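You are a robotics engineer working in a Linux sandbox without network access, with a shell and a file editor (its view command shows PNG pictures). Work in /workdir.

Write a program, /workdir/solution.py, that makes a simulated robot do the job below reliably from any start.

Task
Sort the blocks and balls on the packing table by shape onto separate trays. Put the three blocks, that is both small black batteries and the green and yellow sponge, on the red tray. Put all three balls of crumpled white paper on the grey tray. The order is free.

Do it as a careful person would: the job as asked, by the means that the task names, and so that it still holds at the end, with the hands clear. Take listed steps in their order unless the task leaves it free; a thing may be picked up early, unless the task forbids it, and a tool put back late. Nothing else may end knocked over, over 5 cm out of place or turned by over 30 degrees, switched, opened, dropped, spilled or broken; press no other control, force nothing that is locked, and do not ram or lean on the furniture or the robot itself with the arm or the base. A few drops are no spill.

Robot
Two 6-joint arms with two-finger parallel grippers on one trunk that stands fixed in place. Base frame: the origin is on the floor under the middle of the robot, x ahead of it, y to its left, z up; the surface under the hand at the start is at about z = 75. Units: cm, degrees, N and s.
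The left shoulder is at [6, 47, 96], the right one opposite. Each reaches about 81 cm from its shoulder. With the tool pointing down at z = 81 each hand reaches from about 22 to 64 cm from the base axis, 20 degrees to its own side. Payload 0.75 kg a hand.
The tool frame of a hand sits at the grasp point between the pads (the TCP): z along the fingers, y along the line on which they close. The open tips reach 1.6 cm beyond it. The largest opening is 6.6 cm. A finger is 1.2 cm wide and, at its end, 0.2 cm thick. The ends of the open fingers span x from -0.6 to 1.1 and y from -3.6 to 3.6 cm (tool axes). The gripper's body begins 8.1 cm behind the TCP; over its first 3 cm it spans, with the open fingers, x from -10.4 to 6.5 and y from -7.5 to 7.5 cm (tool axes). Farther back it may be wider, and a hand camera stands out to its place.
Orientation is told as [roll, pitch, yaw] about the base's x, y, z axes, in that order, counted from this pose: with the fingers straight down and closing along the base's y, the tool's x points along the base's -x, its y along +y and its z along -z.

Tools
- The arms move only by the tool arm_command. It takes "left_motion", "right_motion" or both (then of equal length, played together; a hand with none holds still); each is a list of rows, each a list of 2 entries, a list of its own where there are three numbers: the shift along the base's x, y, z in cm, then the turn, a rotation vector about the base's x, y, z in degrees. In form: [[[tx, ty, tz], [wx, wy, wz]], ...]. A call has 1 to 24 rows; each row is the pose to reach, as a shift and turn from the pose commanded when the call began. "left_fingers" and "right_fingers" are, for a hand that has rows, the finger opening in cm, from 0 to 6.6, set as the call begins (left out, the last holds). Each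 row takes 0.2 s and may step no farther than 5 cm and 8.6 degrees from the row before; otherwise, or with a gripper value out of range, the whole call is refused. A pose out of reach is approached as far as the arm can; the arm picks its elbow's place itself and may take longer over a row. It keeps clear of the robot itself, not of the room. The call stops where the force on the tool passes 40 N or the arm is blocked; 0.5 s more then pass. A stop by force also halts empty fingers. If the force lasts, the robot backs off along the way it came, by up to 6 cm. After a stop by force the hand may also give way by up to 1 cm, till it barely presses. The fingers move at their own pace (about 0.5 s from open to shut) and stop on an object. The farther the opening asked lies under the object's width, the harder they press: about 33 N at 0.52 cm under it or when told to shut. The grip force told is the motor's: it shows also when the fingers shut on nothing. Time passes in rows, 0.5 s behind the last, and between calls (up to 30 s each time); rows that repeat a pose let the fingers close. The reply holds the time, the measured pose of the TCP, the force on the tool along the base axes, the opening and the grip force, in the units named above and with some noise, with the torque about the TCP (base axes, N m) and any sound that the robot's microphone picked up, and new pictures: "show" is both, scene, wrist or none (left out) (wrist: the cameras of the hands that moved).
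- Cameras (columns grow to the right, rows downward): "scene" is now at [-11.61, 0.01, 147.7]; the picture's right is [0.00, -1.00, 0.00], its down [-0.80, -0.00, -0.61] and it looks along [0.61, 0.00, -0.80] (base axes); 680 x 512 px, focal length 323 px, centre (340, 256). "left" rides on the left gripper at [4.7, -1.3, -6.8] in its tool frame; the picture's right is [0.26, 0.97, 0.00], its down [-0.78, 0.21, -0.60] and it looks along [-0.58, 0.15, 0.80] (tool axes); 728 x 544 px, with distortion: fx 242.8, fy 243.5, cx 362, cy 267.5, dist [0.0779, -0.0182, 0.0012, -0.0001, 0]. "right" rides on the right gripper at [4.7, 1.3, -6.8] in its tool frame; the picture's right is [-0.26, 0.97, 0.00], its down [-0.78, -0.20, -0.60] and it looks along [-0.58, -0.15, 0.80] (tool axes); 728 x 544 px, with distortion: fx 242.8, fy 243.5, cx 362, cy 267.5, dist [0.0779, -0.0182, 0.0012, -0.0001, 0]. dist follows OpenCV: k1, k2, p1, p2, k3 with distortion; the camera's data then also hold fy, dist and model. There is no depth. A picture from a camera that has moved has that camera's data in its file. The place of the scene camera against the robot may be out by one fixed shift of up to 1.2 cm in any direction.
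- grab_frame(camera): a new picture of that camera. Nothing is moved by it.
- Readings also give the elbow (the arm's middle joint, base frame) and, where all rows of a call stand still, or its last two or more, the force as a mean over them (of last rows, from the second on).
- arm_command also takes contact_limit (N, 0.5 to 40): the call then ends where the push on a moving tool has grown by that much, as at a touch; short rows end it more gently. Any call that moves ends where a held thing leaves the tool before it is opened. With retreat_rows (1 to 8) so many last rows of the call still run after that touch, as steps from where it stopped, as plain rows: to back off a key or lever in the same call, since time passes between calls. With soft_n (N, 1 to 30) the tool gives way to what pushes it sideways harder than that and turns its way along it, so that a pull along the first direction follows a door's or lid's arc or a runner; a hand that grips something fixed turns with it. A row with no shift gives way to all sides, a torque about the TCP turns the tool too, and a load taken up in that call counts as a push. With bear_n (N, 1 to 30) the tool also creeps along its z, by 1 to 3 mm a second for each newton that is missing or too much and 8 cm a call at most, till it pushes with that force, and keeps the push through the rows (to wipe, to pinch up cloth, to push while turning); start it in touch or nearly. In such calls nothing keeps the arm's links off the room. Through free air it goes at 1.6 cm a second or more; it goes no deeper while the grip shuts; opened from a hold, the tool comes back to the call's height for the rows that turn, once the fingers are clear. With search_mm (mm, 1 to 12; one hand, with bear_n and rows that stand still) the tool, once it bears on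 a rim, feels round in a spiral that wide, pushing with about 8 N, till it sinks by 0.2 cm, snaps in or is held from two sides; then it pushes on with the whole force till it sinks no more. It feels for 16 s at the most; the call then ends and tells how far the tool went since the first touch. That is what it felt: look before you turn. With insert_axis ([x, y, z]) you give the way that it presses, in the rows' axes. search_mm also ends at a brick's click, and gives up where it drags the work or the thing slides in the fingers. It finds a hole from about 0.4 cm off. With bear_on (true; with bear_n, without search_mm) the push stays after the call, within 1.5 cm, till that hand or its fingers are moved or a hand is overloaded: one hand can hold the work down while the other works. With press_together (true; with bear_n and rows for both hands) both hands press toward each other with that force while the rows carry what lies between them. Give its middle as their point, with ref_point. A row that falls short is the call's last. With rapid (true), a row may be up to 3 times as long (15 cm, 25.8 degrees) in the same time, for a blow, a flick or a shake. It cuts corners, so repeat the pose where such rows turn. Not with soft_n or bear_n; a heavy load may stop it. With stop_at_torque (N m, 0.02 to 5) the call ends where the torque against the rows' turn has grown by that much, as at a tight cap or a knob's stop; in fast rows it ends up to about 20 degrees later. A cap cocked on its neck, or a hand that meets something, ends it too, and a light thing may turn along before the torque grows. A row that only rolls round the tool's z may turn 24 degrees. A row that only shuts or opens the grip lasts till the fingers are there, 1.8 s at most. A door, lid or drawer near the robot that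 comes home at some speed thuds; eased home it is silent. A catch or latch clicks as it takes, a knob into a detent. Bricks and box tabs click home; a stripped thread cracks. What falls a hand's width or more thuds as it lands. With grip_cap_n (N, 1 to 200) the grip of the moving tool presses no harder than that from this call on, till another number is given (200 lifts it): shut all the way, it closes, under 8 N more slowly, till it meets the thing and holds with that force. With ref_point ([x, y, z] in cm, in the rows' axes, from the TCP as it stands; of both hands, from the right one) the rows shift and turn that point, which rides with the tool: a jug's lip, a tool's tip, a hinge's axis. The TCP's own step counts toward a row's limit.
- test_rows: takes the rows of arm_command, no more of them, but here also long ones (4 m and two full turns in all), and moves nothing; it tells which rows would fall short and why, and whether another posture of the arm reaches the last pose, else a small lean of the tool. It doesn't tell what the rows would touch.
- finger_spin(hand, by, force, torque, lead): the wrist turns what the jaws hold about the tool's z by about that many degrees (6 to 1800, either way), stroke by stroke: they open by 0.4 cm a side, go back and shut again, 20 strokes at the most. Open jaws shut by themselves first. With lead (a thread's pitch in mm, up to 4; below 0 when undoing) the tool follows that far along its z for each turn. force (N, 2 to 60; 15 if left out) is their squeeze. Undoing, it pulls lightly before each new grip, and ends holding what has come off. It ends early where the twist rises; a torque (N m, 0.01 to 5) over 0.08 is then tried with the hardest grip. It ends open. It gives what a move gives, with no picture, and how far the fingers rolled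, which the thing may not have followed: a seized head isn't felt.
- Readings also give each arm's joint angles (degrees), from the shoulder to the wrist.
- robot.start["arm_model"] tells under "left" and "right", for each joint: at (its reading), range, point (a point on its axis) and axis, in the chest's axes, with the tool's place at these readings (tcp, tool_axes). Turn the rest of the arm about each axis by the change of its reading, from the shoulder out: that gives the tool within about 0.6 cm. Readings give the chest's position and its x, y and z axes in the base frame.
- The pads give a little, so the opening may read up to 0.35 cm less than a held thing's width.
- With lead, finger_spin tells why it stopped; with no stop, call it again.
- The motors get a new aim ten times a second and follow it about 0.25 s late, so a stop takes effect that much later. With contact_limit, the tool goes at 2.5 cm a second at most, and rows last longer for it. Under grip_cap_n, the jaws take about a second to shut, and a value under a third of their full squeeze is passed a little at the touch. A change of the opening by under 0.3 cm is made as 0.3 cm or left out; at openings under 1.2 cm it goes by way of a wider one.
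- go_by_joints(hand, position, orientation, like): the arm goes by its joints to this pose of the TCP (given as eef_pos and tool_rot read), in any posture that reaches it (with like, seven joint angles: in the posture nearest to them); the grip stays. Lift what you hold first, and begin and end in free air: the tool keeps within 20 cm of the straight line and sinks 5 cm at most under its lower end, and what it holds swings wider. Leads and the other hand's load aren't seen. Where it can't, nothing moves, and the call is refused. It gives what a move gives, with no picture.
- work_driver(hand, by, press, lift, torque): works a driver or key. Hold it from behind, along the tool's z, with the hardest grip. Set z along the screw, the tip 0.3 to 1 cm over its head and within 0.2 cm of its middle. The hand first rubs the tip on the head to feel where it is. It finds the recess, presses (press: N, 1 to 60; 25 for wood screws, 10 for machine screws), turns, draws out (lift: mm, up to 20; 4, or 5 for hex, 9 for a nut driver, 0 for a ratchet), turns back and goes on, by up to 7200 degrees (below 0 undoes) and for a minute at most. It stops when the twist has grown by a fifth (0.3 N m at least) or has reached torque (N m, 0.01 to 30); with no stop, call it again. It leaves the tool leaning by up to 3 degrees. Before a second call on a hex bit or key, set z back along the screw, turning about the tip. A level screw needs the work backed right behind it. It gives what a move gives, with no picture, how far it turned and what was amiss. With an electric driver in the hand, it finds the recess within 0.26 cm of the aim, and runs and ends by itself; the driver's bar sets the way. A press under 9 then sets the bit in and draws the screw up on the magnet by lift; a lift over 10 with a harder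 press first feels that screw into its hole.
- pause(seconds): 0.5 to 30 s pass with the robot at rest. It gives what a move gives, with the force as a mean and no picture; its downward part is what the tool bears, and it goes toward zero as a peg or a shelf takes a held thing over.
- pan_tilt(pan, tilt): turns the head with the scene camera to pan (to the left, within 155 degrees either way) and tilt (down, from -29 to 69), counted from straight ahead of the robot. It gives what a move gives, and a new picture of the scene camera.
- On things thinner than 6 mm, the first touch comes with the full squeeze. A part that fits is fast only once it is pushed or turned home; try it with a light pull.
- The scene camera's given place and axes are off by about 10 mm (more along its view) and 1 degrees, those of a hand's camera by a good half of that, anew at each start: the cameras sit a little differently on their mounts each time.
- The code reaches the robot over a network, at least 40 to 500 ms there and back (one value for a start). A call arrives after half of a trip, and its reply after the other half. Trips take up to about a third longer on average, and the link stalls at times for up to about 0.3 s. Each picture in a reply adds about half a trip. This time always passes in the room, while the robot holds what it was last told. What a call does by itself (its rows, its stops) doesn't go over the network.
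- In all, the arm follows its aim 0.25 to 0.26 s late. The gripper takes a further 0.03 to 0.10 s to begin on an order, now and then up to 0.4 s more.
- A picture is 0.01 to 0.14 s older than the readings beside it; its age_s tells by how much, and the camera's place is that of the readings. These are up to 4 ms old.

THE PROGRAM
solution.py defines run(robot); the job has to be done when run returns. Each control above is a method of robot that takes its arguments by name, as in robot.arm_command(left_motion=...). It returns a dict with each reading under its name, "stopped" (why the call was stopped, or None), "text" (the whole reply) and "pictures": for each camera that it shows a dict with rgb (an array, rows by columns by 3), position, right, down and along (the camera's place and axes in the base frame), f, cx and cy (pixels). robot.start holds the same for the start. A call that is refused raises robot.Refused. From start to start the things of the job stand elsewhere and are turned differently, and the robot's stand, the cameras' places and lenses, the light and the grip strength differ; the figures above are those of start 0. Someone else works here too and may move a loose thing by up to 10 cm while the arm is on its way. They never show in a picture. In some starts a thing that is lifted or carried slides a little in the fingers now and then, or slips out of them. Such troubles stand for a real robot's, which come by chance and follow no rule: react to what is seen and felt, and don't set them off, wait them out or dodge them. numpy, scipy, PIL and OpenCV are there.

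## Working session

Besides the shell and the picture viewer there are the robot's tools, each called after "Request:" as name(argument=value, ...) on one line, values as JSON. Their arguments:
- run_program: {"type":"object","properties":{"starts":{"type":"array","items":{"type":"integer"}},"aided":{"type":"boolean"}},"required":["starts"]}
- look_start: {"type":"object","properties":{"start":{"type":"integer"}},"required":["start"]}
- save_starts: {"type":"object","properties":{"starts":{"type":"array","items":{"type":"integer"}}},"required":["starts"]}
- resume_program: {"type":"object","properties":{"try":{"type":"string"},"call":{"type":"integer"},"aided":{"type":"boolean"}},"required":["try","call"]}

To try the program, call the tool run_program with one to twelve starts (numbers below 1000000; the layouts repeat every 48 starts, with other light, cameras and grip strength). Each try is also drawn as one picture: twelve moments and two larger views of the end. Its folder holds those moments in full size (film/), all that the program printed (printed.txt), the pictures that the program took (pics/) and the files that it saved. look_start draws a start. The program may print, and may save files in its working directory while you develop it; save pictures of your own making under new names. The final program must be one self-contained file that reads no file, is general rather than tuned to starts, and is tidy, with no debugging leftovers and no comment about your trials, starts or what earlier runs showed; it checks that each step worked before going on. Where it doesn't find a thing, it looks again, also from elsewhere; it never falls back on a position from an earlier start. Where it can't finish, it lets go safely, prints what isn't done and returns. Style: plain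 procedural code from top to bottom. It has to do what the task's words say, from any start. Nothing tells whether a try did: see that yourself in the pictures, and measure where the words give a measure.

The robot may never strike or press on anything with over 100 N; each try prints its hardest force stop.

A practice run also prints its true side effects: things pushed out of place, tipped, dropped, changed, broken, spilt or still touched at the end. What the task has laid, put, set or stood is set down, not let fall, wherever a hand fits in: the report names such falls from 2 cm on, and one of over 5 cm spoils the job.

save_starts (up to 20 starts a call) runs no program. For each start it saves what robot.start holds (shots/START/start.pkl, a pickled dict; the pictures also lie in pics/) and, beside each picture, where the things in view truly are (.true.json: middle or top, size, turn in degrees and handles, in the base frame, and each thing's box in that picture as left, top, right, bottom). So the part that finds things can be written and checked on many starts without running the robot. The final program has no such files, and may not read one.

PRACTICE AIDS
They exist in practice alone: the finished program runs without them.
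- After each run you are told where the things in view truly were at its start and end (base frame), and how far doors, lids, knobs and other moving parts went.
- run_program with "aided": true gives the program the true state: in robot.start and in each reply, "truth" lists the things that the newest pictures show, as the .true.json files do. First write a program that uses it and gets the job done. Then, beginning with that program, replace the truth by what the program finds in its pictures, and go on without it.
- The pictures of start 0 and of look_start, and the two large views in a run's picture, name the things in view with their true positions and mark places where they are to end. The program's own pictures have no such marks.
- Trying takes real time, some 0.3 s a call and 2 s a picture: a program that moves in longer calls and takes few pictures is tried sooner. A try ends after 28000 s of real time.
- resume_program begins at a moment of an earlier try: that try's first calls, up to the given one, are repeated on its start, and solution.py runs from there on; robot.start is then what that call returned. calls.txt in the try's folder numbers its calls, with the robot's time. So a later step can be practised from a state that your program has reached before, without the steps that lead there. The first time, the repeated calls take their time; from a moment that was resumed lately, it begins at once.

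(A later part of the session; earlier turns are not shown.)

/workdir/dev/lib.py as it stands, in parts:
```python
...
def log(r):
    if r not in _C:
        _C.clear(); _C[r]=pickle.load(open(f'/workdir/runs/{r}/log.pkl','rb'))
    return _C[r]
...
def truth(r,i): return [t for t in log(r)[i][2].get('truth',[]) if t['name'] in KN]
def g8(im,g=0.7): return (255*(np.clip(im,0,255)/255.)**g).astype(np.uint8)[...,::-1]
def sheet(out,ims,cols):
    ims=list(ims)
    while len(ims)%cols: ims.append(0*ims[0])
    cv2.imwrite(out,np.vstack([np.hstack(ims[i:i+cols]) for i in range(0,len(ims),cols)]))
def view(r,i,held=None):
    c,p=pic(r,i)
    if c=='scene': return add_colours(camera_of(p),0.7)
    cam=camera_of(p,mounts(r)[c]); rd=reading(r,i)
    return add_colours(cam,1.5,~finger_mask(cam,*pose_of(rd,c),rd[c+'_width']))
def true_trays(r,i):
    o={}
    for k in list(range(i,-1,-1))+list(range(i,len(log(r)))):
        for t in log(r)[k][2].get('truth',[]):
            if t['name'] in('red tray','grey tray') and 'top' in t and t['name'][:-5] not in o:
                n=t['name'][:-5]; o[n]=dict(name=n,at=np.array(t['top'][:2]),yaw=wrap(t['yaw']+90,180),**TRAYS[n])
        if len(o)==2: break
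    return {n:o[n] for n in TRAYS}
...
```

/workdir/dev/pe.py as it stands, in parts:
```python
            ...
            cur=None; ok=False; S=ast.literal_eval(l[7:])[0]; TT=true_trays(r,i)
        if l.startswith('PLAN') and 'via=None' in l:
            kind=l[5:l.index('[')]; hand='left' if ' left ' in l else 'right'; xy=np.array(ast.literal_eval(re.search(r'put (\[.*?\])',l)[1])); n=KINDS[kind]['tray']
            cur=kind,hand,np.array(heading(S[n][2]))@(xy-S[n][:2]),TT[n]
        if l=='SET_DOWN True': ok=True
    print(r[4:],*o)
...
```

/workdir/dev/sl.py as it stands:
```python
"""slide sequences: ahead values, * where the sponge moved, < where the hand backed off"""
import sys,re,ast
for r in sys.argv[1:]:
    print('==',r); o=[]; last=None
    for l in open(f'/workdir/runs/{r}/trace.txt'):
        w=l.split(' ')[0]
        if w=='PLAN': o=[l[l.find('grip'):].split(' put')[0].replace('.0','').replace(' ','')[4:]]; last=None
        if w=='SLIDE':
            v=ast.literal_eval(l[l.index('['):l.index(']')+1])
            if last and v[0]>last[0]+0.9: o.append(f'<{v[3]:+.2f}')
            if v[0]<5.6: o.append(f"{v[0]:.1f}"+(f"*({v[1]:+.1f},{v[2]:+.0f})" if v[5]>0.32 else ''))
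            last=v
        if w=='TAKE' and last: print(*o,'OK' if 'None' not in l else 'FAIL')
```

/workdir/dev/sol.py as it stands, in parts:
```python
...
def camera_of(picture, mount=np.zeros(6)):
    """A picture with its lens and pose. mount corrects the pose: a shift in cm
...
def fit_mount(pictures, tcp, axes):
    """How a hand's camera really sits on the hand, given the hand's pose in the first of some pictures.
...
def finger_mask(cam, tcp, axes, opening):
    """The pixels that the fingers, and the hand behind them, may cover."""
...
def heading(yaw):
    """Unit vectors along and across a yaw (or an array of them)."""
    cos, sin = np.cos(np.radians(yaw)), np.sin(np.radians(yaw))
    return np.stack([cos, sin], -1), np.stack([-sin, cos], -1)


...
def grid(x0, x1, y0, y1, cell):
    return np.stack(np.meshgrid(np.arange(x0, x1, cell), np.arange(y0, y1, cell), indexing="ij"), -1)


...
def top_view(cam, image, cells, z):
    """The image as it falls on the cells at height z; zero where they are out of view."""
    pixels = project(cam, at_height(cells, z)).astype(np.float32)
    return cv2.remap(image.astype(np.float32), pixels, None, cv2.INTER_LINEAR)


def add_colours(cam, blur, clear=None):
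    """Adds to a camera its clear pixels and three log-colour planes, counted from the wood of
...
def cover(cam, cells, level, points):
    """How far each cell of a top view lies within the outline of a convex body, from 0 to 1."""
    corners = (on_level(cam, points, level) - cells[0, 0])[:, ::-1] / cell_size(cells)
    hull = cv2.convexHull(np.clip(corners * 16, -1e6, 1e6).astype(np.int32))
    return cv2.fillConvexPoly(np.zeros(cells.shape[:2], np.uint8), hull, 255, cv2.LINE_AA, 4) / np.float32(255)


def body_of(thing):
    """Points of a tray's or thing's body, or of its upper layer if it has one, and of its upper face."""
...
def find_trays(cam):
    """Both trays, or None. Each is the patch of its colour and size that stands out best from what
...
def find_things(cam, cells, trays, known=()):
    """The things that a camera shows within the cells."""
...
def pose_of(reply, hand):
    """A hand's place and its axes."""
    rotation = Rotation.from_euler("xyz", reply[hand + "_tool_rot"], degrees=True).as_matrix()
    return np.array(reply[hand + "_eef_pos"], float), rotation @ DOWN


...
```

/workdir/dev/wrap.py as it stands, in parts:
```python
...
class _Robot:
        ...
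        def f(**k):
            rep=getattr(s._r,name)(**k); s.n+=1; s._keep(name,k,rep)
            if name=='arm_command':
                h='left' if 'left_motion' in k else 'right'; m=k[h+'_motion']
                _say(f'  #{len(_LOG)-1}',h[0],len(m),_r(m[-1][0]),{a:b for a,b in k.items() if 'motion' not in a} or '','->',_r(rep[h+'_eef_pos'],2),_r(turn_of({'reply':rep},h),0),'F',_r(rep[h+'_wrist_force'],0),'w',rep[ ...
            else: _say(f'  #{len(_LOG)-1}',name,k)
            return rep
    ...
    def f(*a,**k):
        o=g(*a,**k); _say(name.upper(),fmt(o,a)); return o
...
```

View /tmp/a.png

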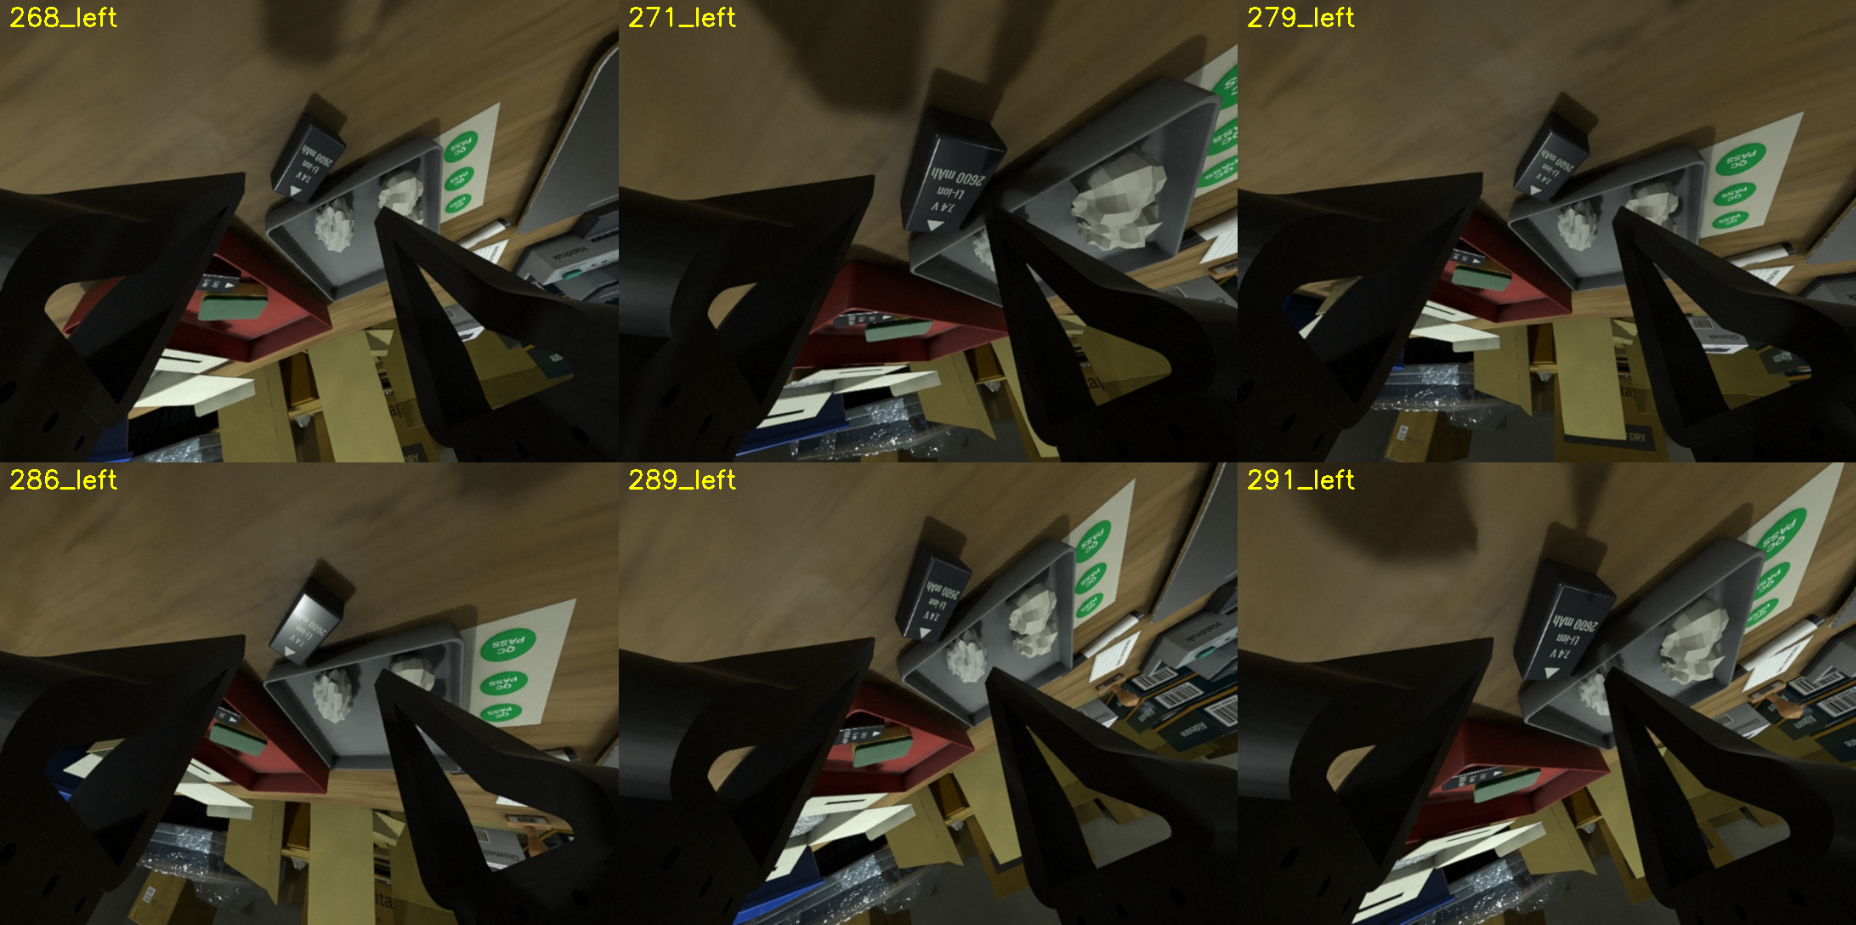

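Request:
run_program(starts=[1004,1003,1001], aided=true)

```text
start 1004: the program ran to its end; ended at 378 s after 241 calls; force stops 0; side effects: none; picture: runs/046_start1004/film.png
truly, at the start (base frame, cm): printer battery middle [26.8, -17.8, 76.5], turned 47.0 degrees; red tray top [66.3, -12.7, 75.3], turned 91.0 degrees; printer battery middle [43.2, 0.1, 76.5], turned -149.0 degrees; sponge middle [39.6, -38.4, 76.6]; crumpled wrapper middle [28.5, 22.1, 77.0], turned 98.0 degrees; grey tray top [63.0, 11.5, 75.4], turned -90.0 degrees; paper ball middle [41.6, -9.0, 77.2], turned -40.0 degrees; paper ball middle [34.7, 33.4, 77.2], turned 25.0 degrees; green pass sticker middle [55.0, 25.1, 75.1], turned -90.0 degrees; green pass sticker middle [60.0, 25.5, 75.1], turned -80.0 degrees; sticker sheet middle [60.0, 25.5, 75.0], turned -86.0 degrees; grey tray middle [63.0, 11.5, 76.5], turned -90.0 degrees; green pass sticker middle [65.0, 25.8, 75.1], turned -70.0 degrees; marker pen middle [76.0, 27.0, 75.9], turned -70.0 degrees; mailer box left flap middle [65.7, -25.4, 80.8], turned to 180.1 degrees (shut 0.0, open 180.0); red tray middle [66.3, -12.7, 77.5], turned 91.0 degrees
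truly, at the end (base frame, cm): printer battery middle [55.2, -8.4, 76.9], turned -55.0 degrees; red tray top [66.3, -12.7, 75.3], turned 91.0 degrees; printer battery middle [54.6, -16.7, 76.9], turned 109.0 degrees; sponge middle [62.3, -11.9, 77.0]; crumpled wrapper middle [55.4, 9.3, 77.4], turned 163.0 degrees; grey tray top [62.1, 11.9, 75.3], turned -90.0 degrees; paper ball middle [60.1, 16.9, 77.6], turned -20.0 degrees; paper ball middle [54.3, 17.6, 77.6], turned -16.0 degrees; mailer box right flap middle [66.7, -52.4, 82.6], turned to 152.0 degrees (shut 0.0, open 180.0); parcel scale middle [64.5, 46.5, 75.9], turned -90.0 degrees; long wrapped lamp middle [66.8, -46.2, 77.4], turned -88.0 degrees; short wrapped lamp middle [64.3, -37.3, 77.4], turned -88.0 degrees; long wrapped lamp middle [66.1, -41.5, 77.4], turned -88.0 degrees
truly, parts that move: mailer box left flap turns from 0 (shut) to 180 (open) degrees: 180.1 at the start, 180.1 to 180.1 on the way, 180.1 at the end; mailer box right flap turns from 0 (shut) to 180 (open) degrees: 152 at the start, 152 to 152 on the way, 152 at the end; parcel scale tare button slides from 0 (shut) to 2 (open) mm: -0 at the start, -0 to -0 on the way, -0 at the end; mailer box lid turns from 0 (shut) to 180 (open) degrees: 180.4 at the start, 180.4 to 180.4 on the way, 180.4 at the end
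Done: the blocks are on the red tray, the balls on the grey tray.

start 1003: the program ran to its end; ended at 674 s after 426 calls; force stops 0; side effects: none; picture: runs/046_start1003/film.png
truly, at the start (base frame, cm): printer battery middle [23.6, -20.9, 76.5], turned 136.0 degrees; red tray top [60.0, -10.0, 75.3], turned -90.0 degrees; printer battery middle [35.9, 5.9, 76.5], turned -78.0 degrees; sponge middle [37.7, -36.3, 76.6]; crumpled wrapper middle [29.0, 16.5, 77.0], turned -64.0 degrees; grey tray top [58.0, 11.5, 75.4], turned -90.0 degrees; paper ball middle [31.6, -5.9, 77.2], turned 98.0 degrees; paper ball middle [39.5, 27.6, 77.2], turned -17.0 degrees; green pass sticker middle [50.0, 25.1, 75.1], turned -90.0 degrees; grey tray middle [58.0, 11.5, 76.5], turned -90.0 degrees; green pass sticker middle [55.0, 25.5, 75.1], turned -80.0 degrees; sticker sheet middle [55.0, 25.5, 75.0], turned -86.0 degrees; parcel scale tare button middle [48.8, 39.0, 76.9], slid to -0.0 (shut 0.0, open 0.2); green pass sticker middle [60.0, 25.8, 75.1], turned -70.0 degrees; mailer box left flap middle [60.7, -25.4, 80.8], turned to 180.1 degrees (shut 0.0, open 180.0); red tray middle [60.0, -10.0, 77.5], turned -90.0 degrees
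truly, at the end (base frame, cm): printer battery middle [49.1, -13.7, 76.9], turned -177.0 degrees; red tray top [60.0, -10.0, 75.3], turned -90.0 degrees; printer battery middle [50.1, -5.9, 76.9], turned -88.0 degrees; sponge middle [57.1, -12.2, 77.0]; crumpled wrapper middle [52.4, 9.6, 77.4], turned -1.0 degrees; grey tray top [57.5, 11.8, 75.4], turned -90.0 degrees; paper ball middle [59.6, 15.8, 77.7], turned 124.0 degrees; paper ball middle [51.2, 17.3, 77.7], turned -49.0 degrees; parcel scale tare button middle [48.8, 39.0, 76.9], slid to -0.0 (shut 0.0, open 0.2); mailer box right flap middle [61.7, -52.4, 82.6], turned to 152.0 degrees (shut 0.0, open 180.0); parcel scale middle [59.5, 46.5, 75.9], turned -90.0 degrees; long wrapped lamp middle [61.8, -46.2, 77.4], turned -88.0 degrees; long wrapped lamp middle [61.1, -41.5, 77.4], turned -88.0 degrees; short wrapped lamp middle [59.3, -37.3, 77.4], turned -88.0 degrees; mailer box middle [60.9, -39.2, 78.0], turned -88.0 degrees; green pass sticker middle [50.0, 25.1, 75.1], turned -90.0 degrees
truly, parts that move: parcel scale tare button slides from 0 (shut) to 2 (open) mm: -0 at the start, -0 to -0 on the way, -0 at the end; mailer box left flap turns from 0 (shut) to 180 (open) degrees: 180.1 at the start, 180.1 to 180.1 on the way, 180.1 at the end; mailer box right flap turns from 0 (shut) to 180 (open) degrees: 152 at the start, 152 to 152 on the way, 152 at the end
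Done: the blocks are on the red tray, the balls on the grey tray.

start 1001: the program ran to its end; ended at 483 s after 302 calls; force stops 0; side effects: none; picture: runs/046_start1001/film.png
truly, at the start (base frame, cm): printer battery middle [36.8, -12.7, 76.5], turned -137.0 degrees; red tray top [60.0, -15.0, 75.3], turned -90.0 degrees; printer battery middle [23.9, 1.6, 76.5], turned 165.0 degrees; sponge middle [36.1, -40.6, 76.6]; crumpled wrapper middle [35.2, 12.9, 77.0], turned -91.0 degrees; grey tray top [58.0, 6.5, 75.4], turned -90.0 degrees; paper ball middle [27.3, -12.2, 77.2], turned 62.0 degrees; paper ball middle [39.1, 29.5, 77.2], turned -88.0 degrees; mailer box left flap middle [60.7, -30.4, 80.8], turned to 180.1 degrees (shut 0.0, open 180.0); green pass sticker middle [50.0, 20.1, 75.1], turned -90.0 degrees; red tray middle [60.0, -15.0, 77.5], turned -90.0 degrees; green pass sticker middle [55.0, 20.5, 75.1], turned -80.0 degrees; sticker sheet middle [55.0, 20.5, 75.0], turned -86.0 degrees; long wrapped lamp middle [60.6, -37.3, 77.4], turned -89.0 degrees; grey tray middle [58.0, 6.5, 76.5], turned -90.0 degrees; short wrapped lamp middle [59.3, -42.3, 77.4], turned -88.0 degrees
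truly, at the end (base frame, cm): printer battery middle [48.6, -8.6, 76.9], turned -88.0 degrees; red tray top [59.9, -14.6, 75.3], turned -91.0 degrees; printer battery middle [47.9, -16.3, 76.9], turned 134.0 degrees; sponge middle [58.3, -14.8, 77.0]; crumpled wrapper middle [52.4, 6.1, 77.4], turned -33.0 degrees; grey tray top [58.0, 8.0, 75.4], turned -91.0 degrees; paper ball middle [59.7, 13.1, 77.7], turned -61.0 degrees; paper ball middle [51.9, 14.6, 77.7], turned -161.0 degrees; mailer box right flap middle [61.7, -57.4, 82.6], turned to 152.0 degrees (shut 0.0, open 180.0); parcel scale middle [59.5, 41.5, 75.9], turned -90.0 degrees; short wrapped lamp middle [59.3, -42.3, 77.4], turned -88.0 degrees; long wrapped lamp middle [61.1, -46.5, 77.4], turned -88.0 degrees; long wrapped lamp middle [61.8, -51.2, 77.4], turned -88.0 degrees; mailer box middle [60.9, -44.2, 78.0], turned -88.0 degrees; long wrapped lamp middle [60.6, -37.3, 77.4], turned -89.0 degrees; mailer box left flap middle [60.7, -30.4, 80.8], turned to 180.1 degrees (shut 0.0, open 180.0)
truly, parts that move: mailer box left flap turns from 0 (shut) to 180 (open) degrees: 180.1 at the start, 180.1 to 180.1 on the way, 180.1 at the end; mailer box right flap turns from 0 (shut) to 180 (open) degrees: 152 at the start, 152 to 152 on the way, 152 at the end; parcel scale tare button slides from 0 (shut) to 2 (open) mm: -0 at the start, -0 to -0 on the way, -0 at the end; mailer box lid turns from 0 (shut) to 180 (open) degrees: 180.4 at the start, 180.4 to 180.4 on the way, 180.4 at the end
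Done: the blocks are on the red tray, the balls on the grey tray.
```

```bash
cd /workdir && python3 dev/ev.py 046_start1004 046_start1003 046_start1001 | cut -c1-260; python3 dev/sl.py 046_start1004 046_start1003 046_start1001; cat runs/045_start1004/pics/271_left.json; cat runs/045_start1004/pics/000_left.json; head -30 dev/x6.py
```

```text
== 046_start1004
47 long ball[25.46,22.73]y-81 left o0 2.9 grip [-81,16,-10] put [56.4,9] [-16,22,0] s0.12 w3.76>3.71 s0.21 wrapper>56.2,8.9,77.4
79 ball[31.51,34.2]y14 left o0 0.1 grip [359,2,0] put [55.2,17.4] [-46,6,0] s0.21 w3.86>3.71 s0.03 wrapper>55.4,9.3,77.4 grey>62.1,11.9,75.3 ball>54.3,17.6,77.6
109 battery[24.68,-17.28]y-44 right o0 1.6 grip [136,14,0] put [55,-8.8] [33,18,0] s-0.06 w3.95>3.95 s0.18 battery>55.2,-8.4,76.9
141 battery[41.05,0.84]y-52 right o0 1.3 grip [128,4,-10] put [54.7,-16.4] [18,6,0] s-0.05 w4.22>4.16 s-0.02 battery>54.6,-16.7,76.9
209 sponge[38.33,-38.42]y-84 right o2.4 2.8 grip [96,20,0] put [62.9,-11.9] [33,24,0] s0.03 w4.45>4.15 s0.0 sponge>62.3,-11.9,77.0
241 ball[39.55,-8.25]y-28 left o0 2.2 grip [302,24,0] put [60.6,16.8] [-31,20,0] s-0.1 w3.97>3.65 s-0.06 ball>60.1,16.9,77.6
== 046_start1003
49 long ball[27.7,16.79]y-65 left o0 1.3 grip [-65,10,0] put [52.8,9] [-1,16,0] s0.05 w3.91>3.73 s0.12 wrapper>52.9,9.3,77.4
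81 ball[38.57,28.27]y10 left o0 0 grip [355,0,0] put [51.5,16.7] [-46,0,0] s-0.1 w3.68>3.47 s0.07 ball>51.7,16.9,77.7
114 ball[30.43,-5.72]y-5 left o0 1.1 grip [310,8,0] put [59.9,15.8] [-32,18,0] s0.06 w3.98>3.61 s-0.13 wrapper>52.4,9.6,77.4 grey>57.5,11.8,75.4 ball>59.6,15.8,77.7 ball>51.2,17.3,77.7
276 sponge[36.7,-36.57]y-57 right o2.4 1.5 grip [-57,14,0] put [59.6,-11.5] [30,18,0] s0.04 TAKE! sponge>39.8,-38.9,76.6
311 battery[34.6,6.16]y14 right o0 1.6 grip [14,18,0] put [49,-5.8] [0,16,0] s0.09 w3.98>3.98 s0.18 battery>50.1,-5.9,76.9
320 battery[22.34,-21.11]y43 right o0 4.2 grip [43,-6,20] put [48.3,-14.2] [90,0,0] SIGHT! HOME_IN! TAKE! battery>25.9,-27.9,76.5
349 battery[24.72,-28.03]y48 right o0 0.9 grip [48,0,10] put [49.1,-13.5] [90,0,0] s-0.07 w3.96>3.96 s-0.01 battery>49.1,-13.7,76.9
426 sponge[38.84,-39.14]y-52 right o2.4 3.7 grip [-52,6,0] put [58.2,-11.4] [30,14,0] s-0.02 w4.6>4.6 s0.28 sponge>57.1,-12.2,77.0
== 046_start1001
49 long ball[33.66,15.18]y89 left o0 1.3 grip [-91,14,0] put [52.3,6] [-32,18,0] s0.04 w3.7>3.7 s-0.13 wrapper>52.6,4.8,77.4
82 ball[37.51,32.06]y31 left o0 0.7 grip [361,0,0] put [51.9,14.4] [-62,4,0] s0.01 w4.12>3.98 s0.0 wrapper>52.6,5.7,77.4 grey>58.1,7.3,75.4 ball>52.0,14.2,77.7
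113 battery[35.9,-10.89]y-44 right o0 0.6 grip [-44,4,0] put [48.3,-8.9] [1,6,0] s0.14 w3.96>3.96 s0.03 battery>48.6,-8.6,76.9 red>59.9,-14.6,75.3
188 sponge[35.06,-39.06]y86 right o2.4 0.6 grip [86,8,0] put [58.5,-14.8] [30,10,0] s-0.05 w4.39>4.09 s0.09 sponge>58.3,-14.8,77.0
207 ball[25.13,-9.94]y-29 left o0 2.2 grip [241,18,0] put [58.9,13.8] [-46,20,0] s0.13 STOP#201stopped in row 6 (left hand): the held thing left the tool;  w2.65>0.0 TAKE! ball>25.8,-14.5,77.2
238 battery[22.03,3.52]y78 right o0 4 grip [78,0,20] put [48,-16.8] [45,0,0] s0.0 w4.07>4.07 s0.12 battery>47.9,-16.3,76.9
269 ball[23.63,-12.38]y-31 right via=('right',0) o0 0.4 grip [-1,-4,0] put [29.5,3] [120,0,0] s0.03 w3.91>3.63 s0.13 ball>29.2,3.9,77.2
302 ball[27.56,5.88]y34 left o0 1.5 grip [274,4,0] put [58.8,13.9] [-46,20,0] s-0.03 w3.84>3.61 s0.02 wrapper>52.4,6.1,77.4 grey>58.0,8.0,75.4 ball>59.7,13.1,77.7 ball>51.9,14.6,77.7
== 046_start1004
[96,20,0] 5.2 4.6 3.9 3.4 3.0 2.7 OK
== 046_start1003
[-57,14,0] 4.9 4.6*(-0.0,-1) <+0.04 5.1 4.7 4.6*(+0.2,-2) <+0.18 5.5 4.8 4.4 4.1*(+0.1,+4) <+0.11 5.0 4.4 4.1 <+0.04 5.2 4.5 4.5*(-0.1,+4) <-0.03 5.0 4.3 4.0*(+0.1,+4) FAIL
[-52,6,0] 4.9 4.3 3.9 3.3 3.0*(-0.1,-0) 2.7*(+0.1,+0) OK
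== 046_start1001
[86,8,0] 5.4 4.8 4.2 3.9 3.3 2.7 2.5 OK
{"position": [38.92, 13.13, 86.56], "right": [0.6392, 0.7605, 0.1135], "down": [0.4258, -0.4731, 0.7712], "along": [0.6403, -0.4447, -0.6263], "f": 242.8, "cx": 362.0, "cy": 267.5, "fy": 243.5, "dist": [0.0779, -0.0182, 0.0012, -0.0001, 0], "model": "radial", "age_s": 0.105}{"position": [34.15, 14.23, 103.99], "right": [-0.2551, 0.9669, 0.0081], "down": [0.7819, 0.2013, 0.5901], "along": [0.5689, 0.1569, -0.8073], "f": 242.8, "cx": 362.0, "cy": 267.5, "fy": 243.5, "dist": [0.0779, -0.0182, 0.0012, -0.0001, 0], "model": "radial", "age_s": 0.113}
def plan(view):
    s=[t for t in view['todo'] if t['kind']=='sponge']
    if not s: return None
    thing=s[0]; thing['tried']=[]; boxes=obstacles(view,thing); rng=np.random.default_rng(int(1000*abs(thing['at']).sum()))
    for n in range(400):
        hand=rng.choice(list(HANDS)); offset=-END_GRIP if rng.random()<0.15 else END_GRIP
        costs,turns=grip_options(hand,offset,thing,boxes); i=rng.integers(5,21) if offset>0 else rng.integers(3,7)
        if costs[i]>(2.5 if n<200 else 8)+(LEANS[i]/22)**2: continue
        if n<150 and abs(wrap(turns[i][0]-bearing(hand,thing['at']),180))<45: continue
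        xy,turn,cost=put_options(hand,offset,'sponge',grid(30,43,-30,31,2.).reshape(-1,2),np.arange(-180,180,15),boxes,3.5)
        tw=np.abs(wrap(turn[:,0]-bearing(hand,xy)))
        ok=np.nonzero((cost-(tw/22)**2<3)&(tw>50)&(tw<110))[0]
        if not len(ok): continue
        j=rng.choice(ok); t=turn[j].copy(); t[1]=max(LEANS[i]+rng.uniform(0,8),0)
        if not strain(hand,at_height(short_of(xy[j],t[0],offset),CARRY_HEIGHT),t)<1: continue
        w={"thing":thing,"hand":str(hand),"offset":offset,"cost":costs[i],"floor":0.0,"via":(hand,offset),"grip":turns[i],"put":(xy[j],t)}
        _say('PLAN',f"{_th(thing)} {hand} o{offset} twist {wrap(turns[i][0]-bearing(hand,thing['at'])):.0f} grip {_r(w['grip'],0)} put {_r(w['put'][0])} {_r(w['put'][1],0)}"); return w
ROUNDS=8
```

```bash
cd /workdir && cat > dev/t6.py <<'E'
"""tray error in the survey after alignment"""
exec(open('/workdir/dev/lib.py').read())
import ast,re
for r in sorted(glob.glob('runs/0*/trace.txt')):
    r=r.split('/')[1]
    if int(r[:3]) not in (34,35,38,44,46): continue
    L=open(f'runs/{r}/trace.txt').read().split('\n')
    al=[l for l in L if l.startswith('ALIGN')]
    j=[j for j,l in enumerate(L) if l.startswith('SURVEY')][len(al)]
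    T=ast.literal_eval(L[j][7:])[0]; i=int(L[j-1].split()[0][1:]); tt=true_trays(r,i)
    last=true_trays(r,len(log(r))-1)
    print(r[:14].ljust(14),al[-1][12:].ljust(24),*[f"{n}: {np.round(T[n][:2]-tt[n]['at'],1)} {T[n][2]-tt[n]['yaw']:+.1f} moved {np.linalg.norm(last[n]['at']-tt[n]['at']):.1f}".ljust(36) for n in T])
E
python3 dev/t6.py
```

```text
034_start149   (True, [0.03, 0.25])     red: [-0.1  0.9] +0.7 moved 0.0      grey: [-0.1  0.8] -0.9 moved 0.0    
034_start150   (True, [0.35, 0.1])      red: [-0.8  0.9] -0.6 moved 1.0      grey: [-0.2  0.8] -2.2 moved 0.1    
034_start155   (True, [2.5, -1.91])     red: [ 0.3 -0.1] -0.6 moved 0.0      grey: [0.6 0. ] -1.2 moved 0.0      
034_start160   (True, [0.83, -0.76])    red: [-0.2 -0.3] -0.6 moved 0.0      grey: [-0.8 -0.4] -1.7 moved 0.0    
034_start166   (True, [0.26, 2.26])     red: [-0.1  1.4] +0.7 moved 0.0      grey: [0.  1.5] -2.2 moved 0.4      
034_start186   (True, [-1.83, 2.69])    red: [0.3 1.3] -1.5 moved 0.0        grey: [0.8 1.4] -1.8 moved 0.8      
034_start188   (True, [-1.53, -0.02])   red: [-1.2  0.9] +1.5 moved 0.0      grey: [-0.8  0.7] -1.1 moved 0.9    
034_start190   (True, [-0.63, 0.73])    red: [-1.1  1.4] +1.4 moved 0.0      grey: [-1.5  0.5] -1.5 moved 0.3    
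035_start200   (True, [-1.29, -0.77])   red: [-0.5  0.6] -0.1 moved 0.0      grey: [-0.5  0.6] -0.6 moved 0.0    
035_start205   (True, [1.11, -0.52])    red: [0.  0.4] -0.5 moved 0.0        grey: [0.1 0.6] -1.1 moved 0.0      
035_start210   (True, [-0.6, -0.41])    red: [-0.6 -0.5] -0.8 moved 0.1      grey: [-0.3 -0.3] -0.9 moved 0.0    
035_start212   (True, [-0.7, 0.74])     red: [-1.   0.9] +0.0 moved 0.0      grey: [-0.8  1. ] -0.6 moved 0.0    
035_start213   (True, [0.32, -0.75])    red: [-0.8  0.4] -0.0 moved 0.6      grey: [-0.5  1.3] -1.4 moved 0.3    
035_start215   (True, [-0.23, -0.78])   red: [-0.1 -0.2] +0.1 moved 0.0      grey: [0.1 0.2] -1.2 moved 0.0      
035_start216   (True, [1.23, 0.83])     red: [-0.1  0.3] -0.6 moved 0.0      grey: [-0.1  0.6] -2.7 moved 0.0    
035_start218   (True, [-0.51, 0.23])    red: [-0.3 -0.6] -0.9 moved 0.1      grey: [ 0.7 -0.3] -1.8 moved 0.7    
035_start221   (True, [-0.92, -0.52])   red: [0.1 1.4] +0.8 moved 0.0        grey: [-0.1  1.9] -0.3 moved 0.4    
035_start223   (True, [-2.85, 0.89])    red: [0.7 0.1] -0.0 moved 0.2        grey: [1.1 1.6] -1.6 moved 1.2      
038_start242   (True, [-0.2, -0.01])    red: [-0.5 -0.2] -0.6 moved 0.0      grey: [0.7 0.2] -2.4 moved 0.0      
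038_start250   (True, [1.31, 0.79])     red: [0.  0.9] -0.1 moved 0.0        grey: [0.  0.9] -0.0 moved 0.2      
038_start265   (True, [-0.66, -0.51])   red: [-0.4 -0.3] +0.5 moved 0.0      grey: [-0.6 -0.1] +0.7 moved 0.2    
038_start272   (True, [1.71, -2.57])    red: [-0.1 -0.2] +0.0 moved 0.0      grey: [ 0.1 -0.5] -0.3 moved 0.0    
038_start276   (True, [0.37, 1.57])     red: [0.1 1.5] +0.0 moved 0.0        grey: [0.  1.9] -1.7 moved 0.1      
038_start281   (True, [-2.01, 2.05])    red: [-0.9  2. ] +0.5 moved 0.5      grey: [-0.9  2.7] -2.5 moved 0.7    
038_start283   (True, [-1.01, -2.17])   red: [-0.8  0. ] -0.5 moved 0.0      grey: [-0.9 -0.1] -1.0 moved 0.0    
038_start287   (True, [-0.05, -0.04])   red: [-0.1 -0.4] -0.1 moved 0.0      grey: [-0.1 -0.5] -1.3 moved 0.9    
044_start242   (True, [-0.13, 0.01])    red: [-0.5 -0.2] -0.6 moved 0.2      grey: [0.8 0.3] -2.0 moved 0.0      
044_start265   (True, [-0.65, -0.48])   red: [-0.4 -0.2] +0.6 moved 0.0      grey: [-0.6 -0.1] +0.6 moved 0.1    
044_start301   (True, [0.69, 0.11])     red: [-0.2  0.5] +0.1 moved 0.0      grey: [-0.5  0.7] -0.1 moved 0.0    
044_start310   (True, [0.69, 1.15])     red: [0.3 1. ] +0.1 moved 0.0        grey: [-0.3  1. ] -0.6 moved 0.0    
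044_start318   (True, [0.51, 0.55])     red: [0.  0.1] -1.2 moved 0.0        grey: [0.3 0.6] -1.8 moved 0.0      
044_start327   (True, [1.38, 1.12])     red: [ 0.8 -0.3] -1.2 moved 0.2      grey: [ 1.1 -0.4] -2.3 moved 0.5    
044_start333   (True, [-0.62, -1.14])   red: [-0.5  0.1] +0.2 moved 0.0      grey: [ 0.7 -0.2] -3.1 moved 0.0    
044_start344   (True, [-4.31, 1.26])    red: [-0.4  0.5] +0.2 moved 0.0      grey: [-0.4  1.1] -0.5 moved 0.0    
046_start1001  (True, [-2.79, 1.69])    red: [-0.9  2.2] +0.9 moved 0.4      grey: [-0.8  2.8] -2.4 moved 1.5    
046_start1003  (True, [-1.54, 0.17])    red: [-0.5  0.3] +0.0 moved 0.0      grey: [-0.4  0.9] -1.4 moved 0.6    
046_start1004  (True, [-4.45, 3.32])    red: [-1.3  1.3] +1.6 moved 0.0      grey: [-1.7  1.6] -1.2 moved 1.0    
```

```bash
cd /workdir && cat > dev/u1.py <<'E'
"""replay of find_things on a plain run's pictures"""
exec(open('/workdir/dev/lib.py').read())
R='/workdir/runs/045_start1004/pics/'
def P(n):
    p=json.load(open(R+n+'.json')); p['rgb']=cv2.imread(R+n+'.png')[...,::-1].copy(); return p
st=log('046_start1004')[0][2]; tcp,axes=pose_of(st,'left')
frames=[P(n) for n in ('000_left','007_left','010_left','026_left','029_left')]
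mount=fit_mount(frames,tcp,axes); then=camera_of(frames[0],mount)
def V(n,op=6.6): return add_colours(camera_of(P(n),mount),1.5,~finger_mask(then,tcp,axes,op))
T=true_trays('046_start1004',0); T['grey']['at']=np.array([62.7,11.6])
NAMES=[f.split('/')[-1][:-4] for f in sorted(glob.glob(R+'*_left.png')) if 265<int(f.split('/')[-1][:3])<372]
E
cat > dev/u2.py <<'E'
exec(open('/workdir/dev/u1.py').read())
_i=identify; B=[]
def identify(cam,cells,level,blob,*a):
    o=_i(cam,cells,level,blob,*a); B.append((blob,o)); return o
ims=[]
for n in NAMES[:15]:
    cam=V(n); B.clear(); x,y=46.4,9.3
    cells=grid(x-18,x+18,y-18,y+18,.1); th=find_things(cam,cells,T)
    print(n,[(t['kind'],t['at'].round(1),round(t['shown'],2)) for t in th])
    im=np.ascontiguousarray(g8(top_view(cam,cam['rgb'],cells,78.),.5))
    for blob,o in B:
        cv2.drawContours(im,cv2.findContours(blob.astype(np.uint8),0,1)[0],-1,(0,0,255),1)
        if o: cv2.drawContours(im,cv2.findContours((cover(cam,cells,78.,body_of(o)[0])>.5).astype(np.uint8),0,1)[0],-1,(0,255,0),1)
    im=np.ascontiguousarray(im[::-1,::-1][40:-40,40:-40]); cv2.putText(im,n,(5,15),0,.5,(255,255,255)); ims.append(im)
sheet('/tmp/a.png',ims,5)
E
python3 dev/u2.py
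```

```text
268_left [('battery', array([45.6,  9. ]), np.float32(0.86)), ('battery', array([ 57.2, -12.2]), np.float32(0.98)), ('ball', array([55.4,  8.3]), np.float32(0.99)), ('long ball', array([56.8, 16.1]), np.float32(0.44))]
271_left [('battery', array([46.1,  9.5]), np.float32(0.72)), ('long ball', array([54.8, 17.4]), np.float32(0.99)), ('long ball', array([55.8,  7.8]), np.float32(0.6))]
279_left [('battery', array([46. ,  9.2]), np.float32(0.83)), ('long ball', array([57.3, 15.6]), np.float32(0.29))]
286_left [('long ball', array([56.4,  7. ]), np.float32(0.99)), ('battery', array([46.2,  8.9]), np.float32(0.87))]
289_left [('battery', array([45.6,  9.3]), np.float32(0.81)), ('ball', array([55.2, 17. ]), np.float32(0.87)), ('long ball', array([63.3, 16.7]), np.float32(0.97)), ('battery', array([ 56.6, -10.7]), np.float32(1.0))]
291_left [('battery', array([45.9,  9.4]), np.float32(0.71)), ('long ball', array([58.3, 16.5]), np.float32(0.96)), ('long ball', array([56.4,  7.2]), np.float32(0.9)), ('battery', array([ 56.6, -10.7]), np.float32(1.0))]
300_left [('battery', array([45.4,  9. ]), np.float32(0.78)), ('battery', array([53.6, -9.3]), np.float32(0.62)), ('battery', array([55.9, 16.2]), np.float32(0.72)), ('battery', array([54.7,  8.4]), np.float32(0.98))]
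303_left [('battery', array([45.8,  9.3]), np.float32(0.78)), ('battery', array([ 56.7, -10.7]), np.float32(1.0)), ('long ball', array([57.4, 17.1]), np.float32(0.83))]
311_left [('battery', array([45.7,  8.9]), np.float32(0.89)), ('long ball', array([56.5, 15.9]), np.float32(0.4)), ('ball', array([55.3,  8.2]), np.float32(0.99))]
314_left [('battery', array([45.9,  9.2]), np.float32(0.79)), ('battery', array([ 56.5, -10.7]), np.float32(1.0)), ('long ball', array([58.5, 15.6]), np.float32(0.97)), ('long ball', array([55.1,  6.4]), np.float32(0.86))]
322_left [('battery', array([45.9,  9.6]), np.float32(0.68)), ('long ball', array([59. , 17.3]), np.float32(0.94)), ('long ball', array([ 56.7, -12.1]), np.float32(0.92))]
327_left [('battery', array([46.2,  9.6]), np.float32(0.76)), ('long ball', array([61.3,  8.9]), np.float32(0.99))]
332_left [('battery', array([45.8, 10.5]), np.float32(0.51)), ('battery', array([ 57.6, -10.7]), np.float32(0.83)), ('long ball', array([55.2,  8.3]), np.float32(0.99)), ('battery', array([59.6, 17.3]), np.float32(0.92))]
338_left [('battery', array([45.6,  9.1]), np.float32(0.83)), ('battery', array([ 57.3, -12.2]), np.float32(0.97)), ('ball', array([55.4,  8.4]), np.float32(1.0)), ('long ball', array([56.8, 16.2]), np.float32(0.45))]
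340_left [('battery', array([46.1,  9.4]), np.float32(0.71)), ('long ball', array([55. , 17.3]), np.float32(1.0)), ('long ball', array([55.7,  7.8]), np.float32(0.55))]
```

View /tmp/a.png

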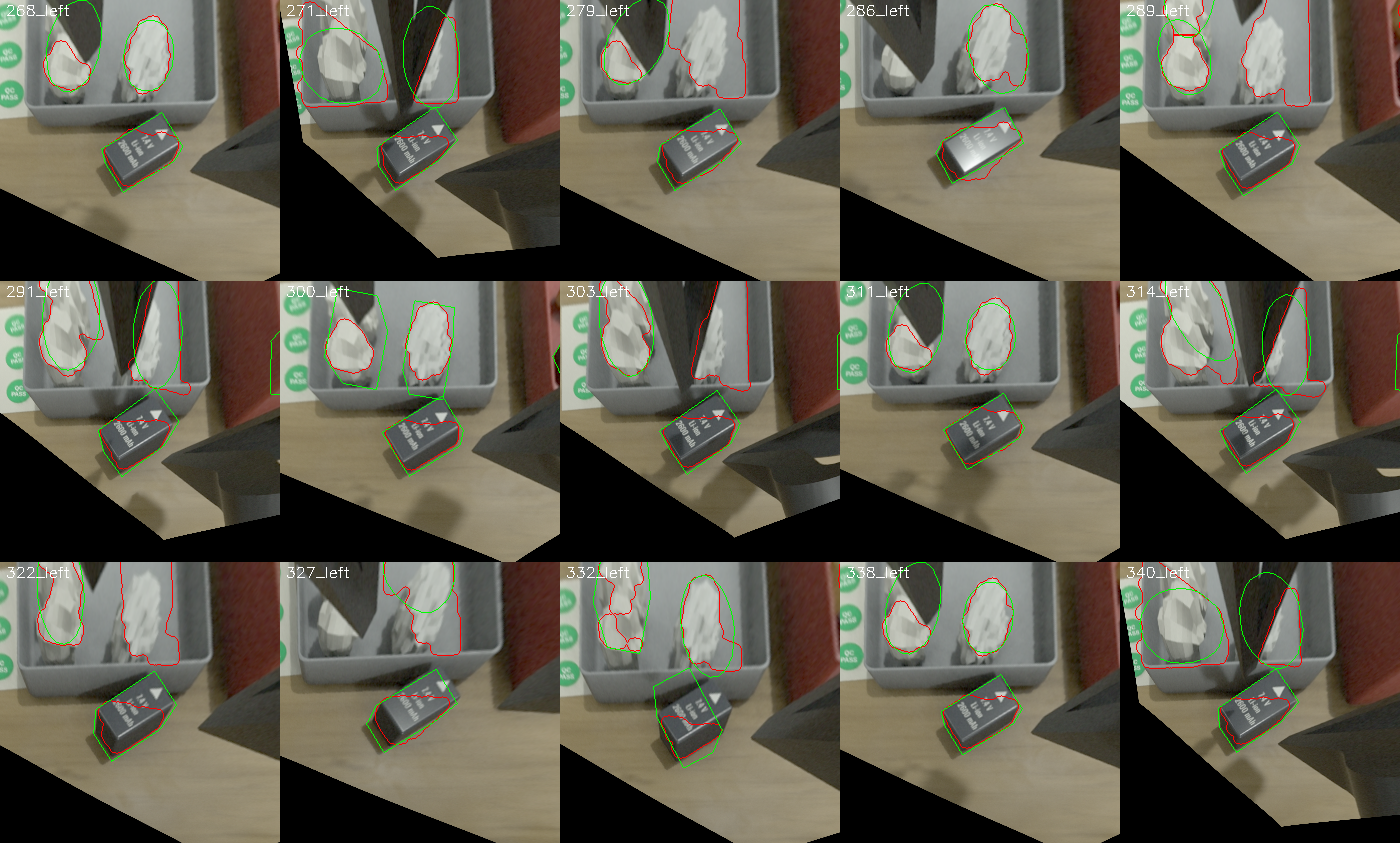

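```bash
cd /workdir && cat > dev/t7.py <<'E'
"""corrections by home_in against the trays' errors"""
exec(open('/workdir/dev/lib.py').read())
import ast,re
D=[]
for r in sorted(glob.glob('runs/0*/trace.txt')):
    r=r.split('/')[1]
    if int(r[:3]) not in (34,35,38,44,46): continue
    L=open(f'runs/{r}/trace.txt').read().split('\n')
    al=[l for l in L if l.startswith('ALIGN')]
    j=[j for j,l in enumerate(L) if l.startswith('SURVEY')][len(al)]
    T=ast.literal_eval(L[j][7:])[0]; i=int(L[j-1].split()[0][1:]); tt=true_trays(r,i)
    # error at the near part of each tray
    err={n:(np.array(T[n][:2])-7*heading(T[n][2])[0])-(tt[n]['at']-7*heading(tt[n]['yaw'])[0]) for n in T}
    d=[]
    for j,l in enumerate(L):
        if l.startswith('SURVEY'): i=int(L[j-1].split()[0][1:])
        if l.startswith('PLAN') and 'None' != l[5:9]:
            kind=l[5:l.index('[')]; at=np.array(ast.literal_eval(l[l.index('['):l.index(']')+1])); hand='left' if ' left ' in l else 'right'
            put=np.array(ast.literal_eval(l.split('put ')[1].split('] ')[0]+']'))
            tr=[np.array(t['centre'][:2]) for t in truth(r,i)]; tr=min(tr,key=lambda p:np.linalg.norm(p-at))
            rec={'kind':kind,'hand':hand,'at':at,'true':tr,'put':put,'via':'via=None' not in l}; d.append(rec)
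        if l.startswith('HOME_IN') and 'None' not in l: rec['seen']=np.array(ast.literal_eval(l[8:])[0])
        if l.startswith('SET_DOWN True'):
            k=next(k for k in range(j,len(L)) if L[k].startswith('SURVEY')); i2=int(L[k-1].split()[0][1:])
            rec['end']=min([np.array(t['centre'][:2]) for t in truth(r,i2)],key=lambda p:np.linalg.norm(p-put))
            S=ast.literal_eval(L[k][7:]); ps=[np.array(ast.literal_eval(s[s.index('['):s.index(']')+1])) for s in S[3]+S[5]]
            rec['endseen']=min(ps,key=lambda p:np.linalg.norm(p-put))
    D.append((r,np.array(ast.literal_eval(al[-1][12:])[1]),err,d))
pickle.dump(D,open('/tmp/D.pkl','wb'))
E
python3 dev/t7.py; cat > dev/t8.py <<'E'
import pickle,numpy as np
np.set_printoptions(suppress=True,precision=2,linewidth=200)
D=pickle.load(open('/tmp/D.pkl','rb'))
def st(n,v): v=np.array(v); print(n.ljust(34),len(v),'mean',v.mean(0),'sd',v.std(0),'max',np.abs(v).max(0))
for h in('left','right'):
    R=[x for r,s,e,d in D for x in d if x['hand']==h and 'seen' in x and np.linalg.norm(x['seen']-x['true'])<3]
    st(h+' seen-true',[x['seen']-x['true'] for x in R])
    st(h+' put-end',[x['put']-x['end'] for x in R if 'end' in x and not x['via'] and x['kind']!='ball'])
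for k in('ball','long ball','battery','sponge'):
    st(k+' scene err - tray err',[x['at']-x['true']-e['grey' if 'ball' in k else 'red'] for r,s,e,d in D for x in d if x['kind']==k])
for n in('red','grey'): st(n,[e[n] for r,s,e,d in D])
st('raw scene',[(e['red']+e['grey'])/2-s for r,s,e,d in D])
# what matters: perceived tray + (end - put) against the true tray
for w0 in(1e9,2,1,.5,0.01):
    o=[]
    for r,s,e,d in D:
        m=[]
        for x in d:
            if 'seen' in x and np.linalg.norm(x['seen']-x['at'])<4: m.append(x['seen']-x['at'])
            if 'end' in x and not x['via']:
                c=np.sum(m,0)/(len(m)+w0) if m else 0
                o.append(e['grey' if 'ball' in x['kind'] else 'red']+c+(x['end']-x['put'])*(x['kind']!='ball'))
    st(f'w0 {w0}',o); print('   ',np.percentile(np.linalg.norm(o,axis=1),[50,90,97]))
E
python3 dev/t8.py
```

```text
left seen-true                     129 mean [-0.16 -0.01] sd [0.38 0.54] max [2.05 1.98]
left put-end                       50 mean [-0.08  0.13] sd [0.39 0.71] max [1.3 2.3]
right seen-true                    113 mean [-0.16 -0.02] sd [0.38 0.53] max [1.61 1.48]
right put-end                      98 mean [0.03 0.03] sd [0.57 0.54] max [2.1 1.2]
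ball scene err - tray err          75 mean [-0.42 -0.69] sd [0.52 0.4 ] max [1.73 1.49]
long ball scene err - tray err     43 mean [-0.57 -0.8 ] sd [0.64 0.42] max [2.83 2.  ]
battery scene err - tray err       87 mean [-0.33 -0.25] sd [0.43 0.38] max [1.71 1.02]
sponge scene err - tray err        49 mean [-0.34 -0.07] sd [0.36 0.53] max [1.2  1.19]
red                                37 mean [-0.32  0.48] sd [0.49 0.68] max [1.29 2.09]
grey                               37 mean [-0.15  0.84] sd [0.66 0.87] max [1.7  3.09]
raw scene                          37 mean [0.2  0.42] sd [1.37 0.93] max [3.91 2.24]
w0 1000000000.0                    221 mean [-0.23  0.63] sd [0.76 0.87] max [1.9  3.09]
    [0.98 2.11 2.57]
w0 2                               221 mean [0.02 0.47] sd [0.59 0.72] max [2.24 2.93]
    [0.82 1.55 2.19]
w0 1                               221 mean [0.08 0.44] sd [0.58 0.7 ] max [2.29 2.89]
    [0.77 1.47 2.09]
w0 0.5                             221 mean [0.12 0.41] sd [0.59 0.69] max [2.33 2.85]
    [0.77 1.51 2.  ]
w0 0.01                            221 mean [0.19 0.38] sd [0.64 0.69] max [2.37 2.77]
    [0.79 1.56 1.98]
```

```bash
cd /workdir && cat > dev/u3.py <<'E'
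exec(open('/workdir/dev/lib.py').read())
ims=[]
_f=fit_body; K={}
def fit_body(cam,cells,level,thing,own,ground,*a,**k):
    o=_f(cam,cells,level,thing,own,ground,*a,**k); K[thing.get('name')]=(cells,level,own,ground,o); return o
for r in sys.argv[1:]:
    i=next(i for i,(n,k,d) in enumerate(log(r)) if i>10 and 'scene' in d['pictures']); cam=view(r,i); T=find_trays(cam); tt=true_trays(r,i)
    th=find_things(cam,grid(12,90,-66,66,.25),T); tr=[np.array(t['centre'][:2]) for t in truth(r,i)]
    e=np.median([t['at']-min(tr,key=lambda p:np.linalg.norm(p-t['at'])) for t in th],0)
    cells,level,own,ground,o=K['grey']; x,y=o['at']; c2=grid(x-20,x+16,y-16,y+16,.08)
    im=np.ascontiguousarray(g8(top_view(cam,cam['rgb'],c2,level),.6))
    def dr(b,col): cv2.drawContours(im,cv2.findContours((cover(cam,c2,level,b)>.5).astype(np.uint8),0,1)[0],-1,col,1)
    for b in body_of(o): dr(b,(0,255,0))
    dr(body_of({**tt['grey'],'at':tt['grey']['at']+e})[1],(0,0,255))
    ix=((c2-cells[0,0])/.2).round().astype(int).clip(0,np.array(own.shape)-1)
    m=np.dstack([own[ix[...,0],ix[...,1]]>0,0*im[...,0],ground[ix[...,0],ix[...,1]]>0]).astype(np.uint8)*200
    m[(im[...,1]==255)&(im[...,0]==0)]=(0,255,0)
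    ims+=[np.ascontiguousarray(im[::-1,::-1]),np.ascontiguousarray(m[::-1,::-1])]
sheet('/tmp/a.png',ims,4)
E
python3 dev/u3.py 046_start1001 046_start1004 035_start223 044_start333 044_start318 038_start276; python3 - <<'E'
import json,glob
f=sorted(glob.glob('/workdir/shots/*/pics/*scene.true.json')+glob.glob('/workdir/shots/*/*scene.true.json'))[0]
T=json.load(open(f))
for t in (T if isinstance(T,list) else T.get('things',T)):
    if 'tray' in t['name']: print(t)
E
```

```text
{'name': 'red tray', 'top': [65.0, 0.0, 75.3], 'size': [21.0, 33.0], 'yaw': -90.0}
{'name': 'grey tray', 'top': [63.0, 21.5, 75.4], 'size': [19.0, 23.0], 'yaw': -90.0}
{'name': 'grey tray', 'centre': [63.0, 21.5, 76.5], 'size': [20.0, 24.0, 3.0], 'yaw': -90.0, 'tilt': 0, 'foot_top_z': [75.0, 78.0], 'box': [239, 177, 312, 237]}
{'name': 'red tray', 'centre': [65.0, 0.0, 77.5], 'size': [22.0, 34.0, 5.0], 'yaw': -90.0, 'tilt': 0, 'foot_top_z': [75.0, 80.0], 'box': [308, 159, 386, 245]}Traceback (most recent call last):
  File "/workdir/dev/u3.py", line 19, in <module>
    sheet('/tmp/a.png',ims,4)
    ~~~~~^^^^^^^^^^^^^^^^^^^^
  File "<string>", line 36, in sheet
    return _nx.concatenate(arrs, 1, dtype=dtype, casting=casting)
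           ~~~~~~~~~~~~~~~^^^^^^^^^^^^^^^^^^^^^^^^^^^^^^^^^^^^^^^
ValueError: all the input array dimensions except for the concatenation axis must match exactly, but along dimension 0, the array at index 0 has size 451 and the array at index 2 has size 450
```

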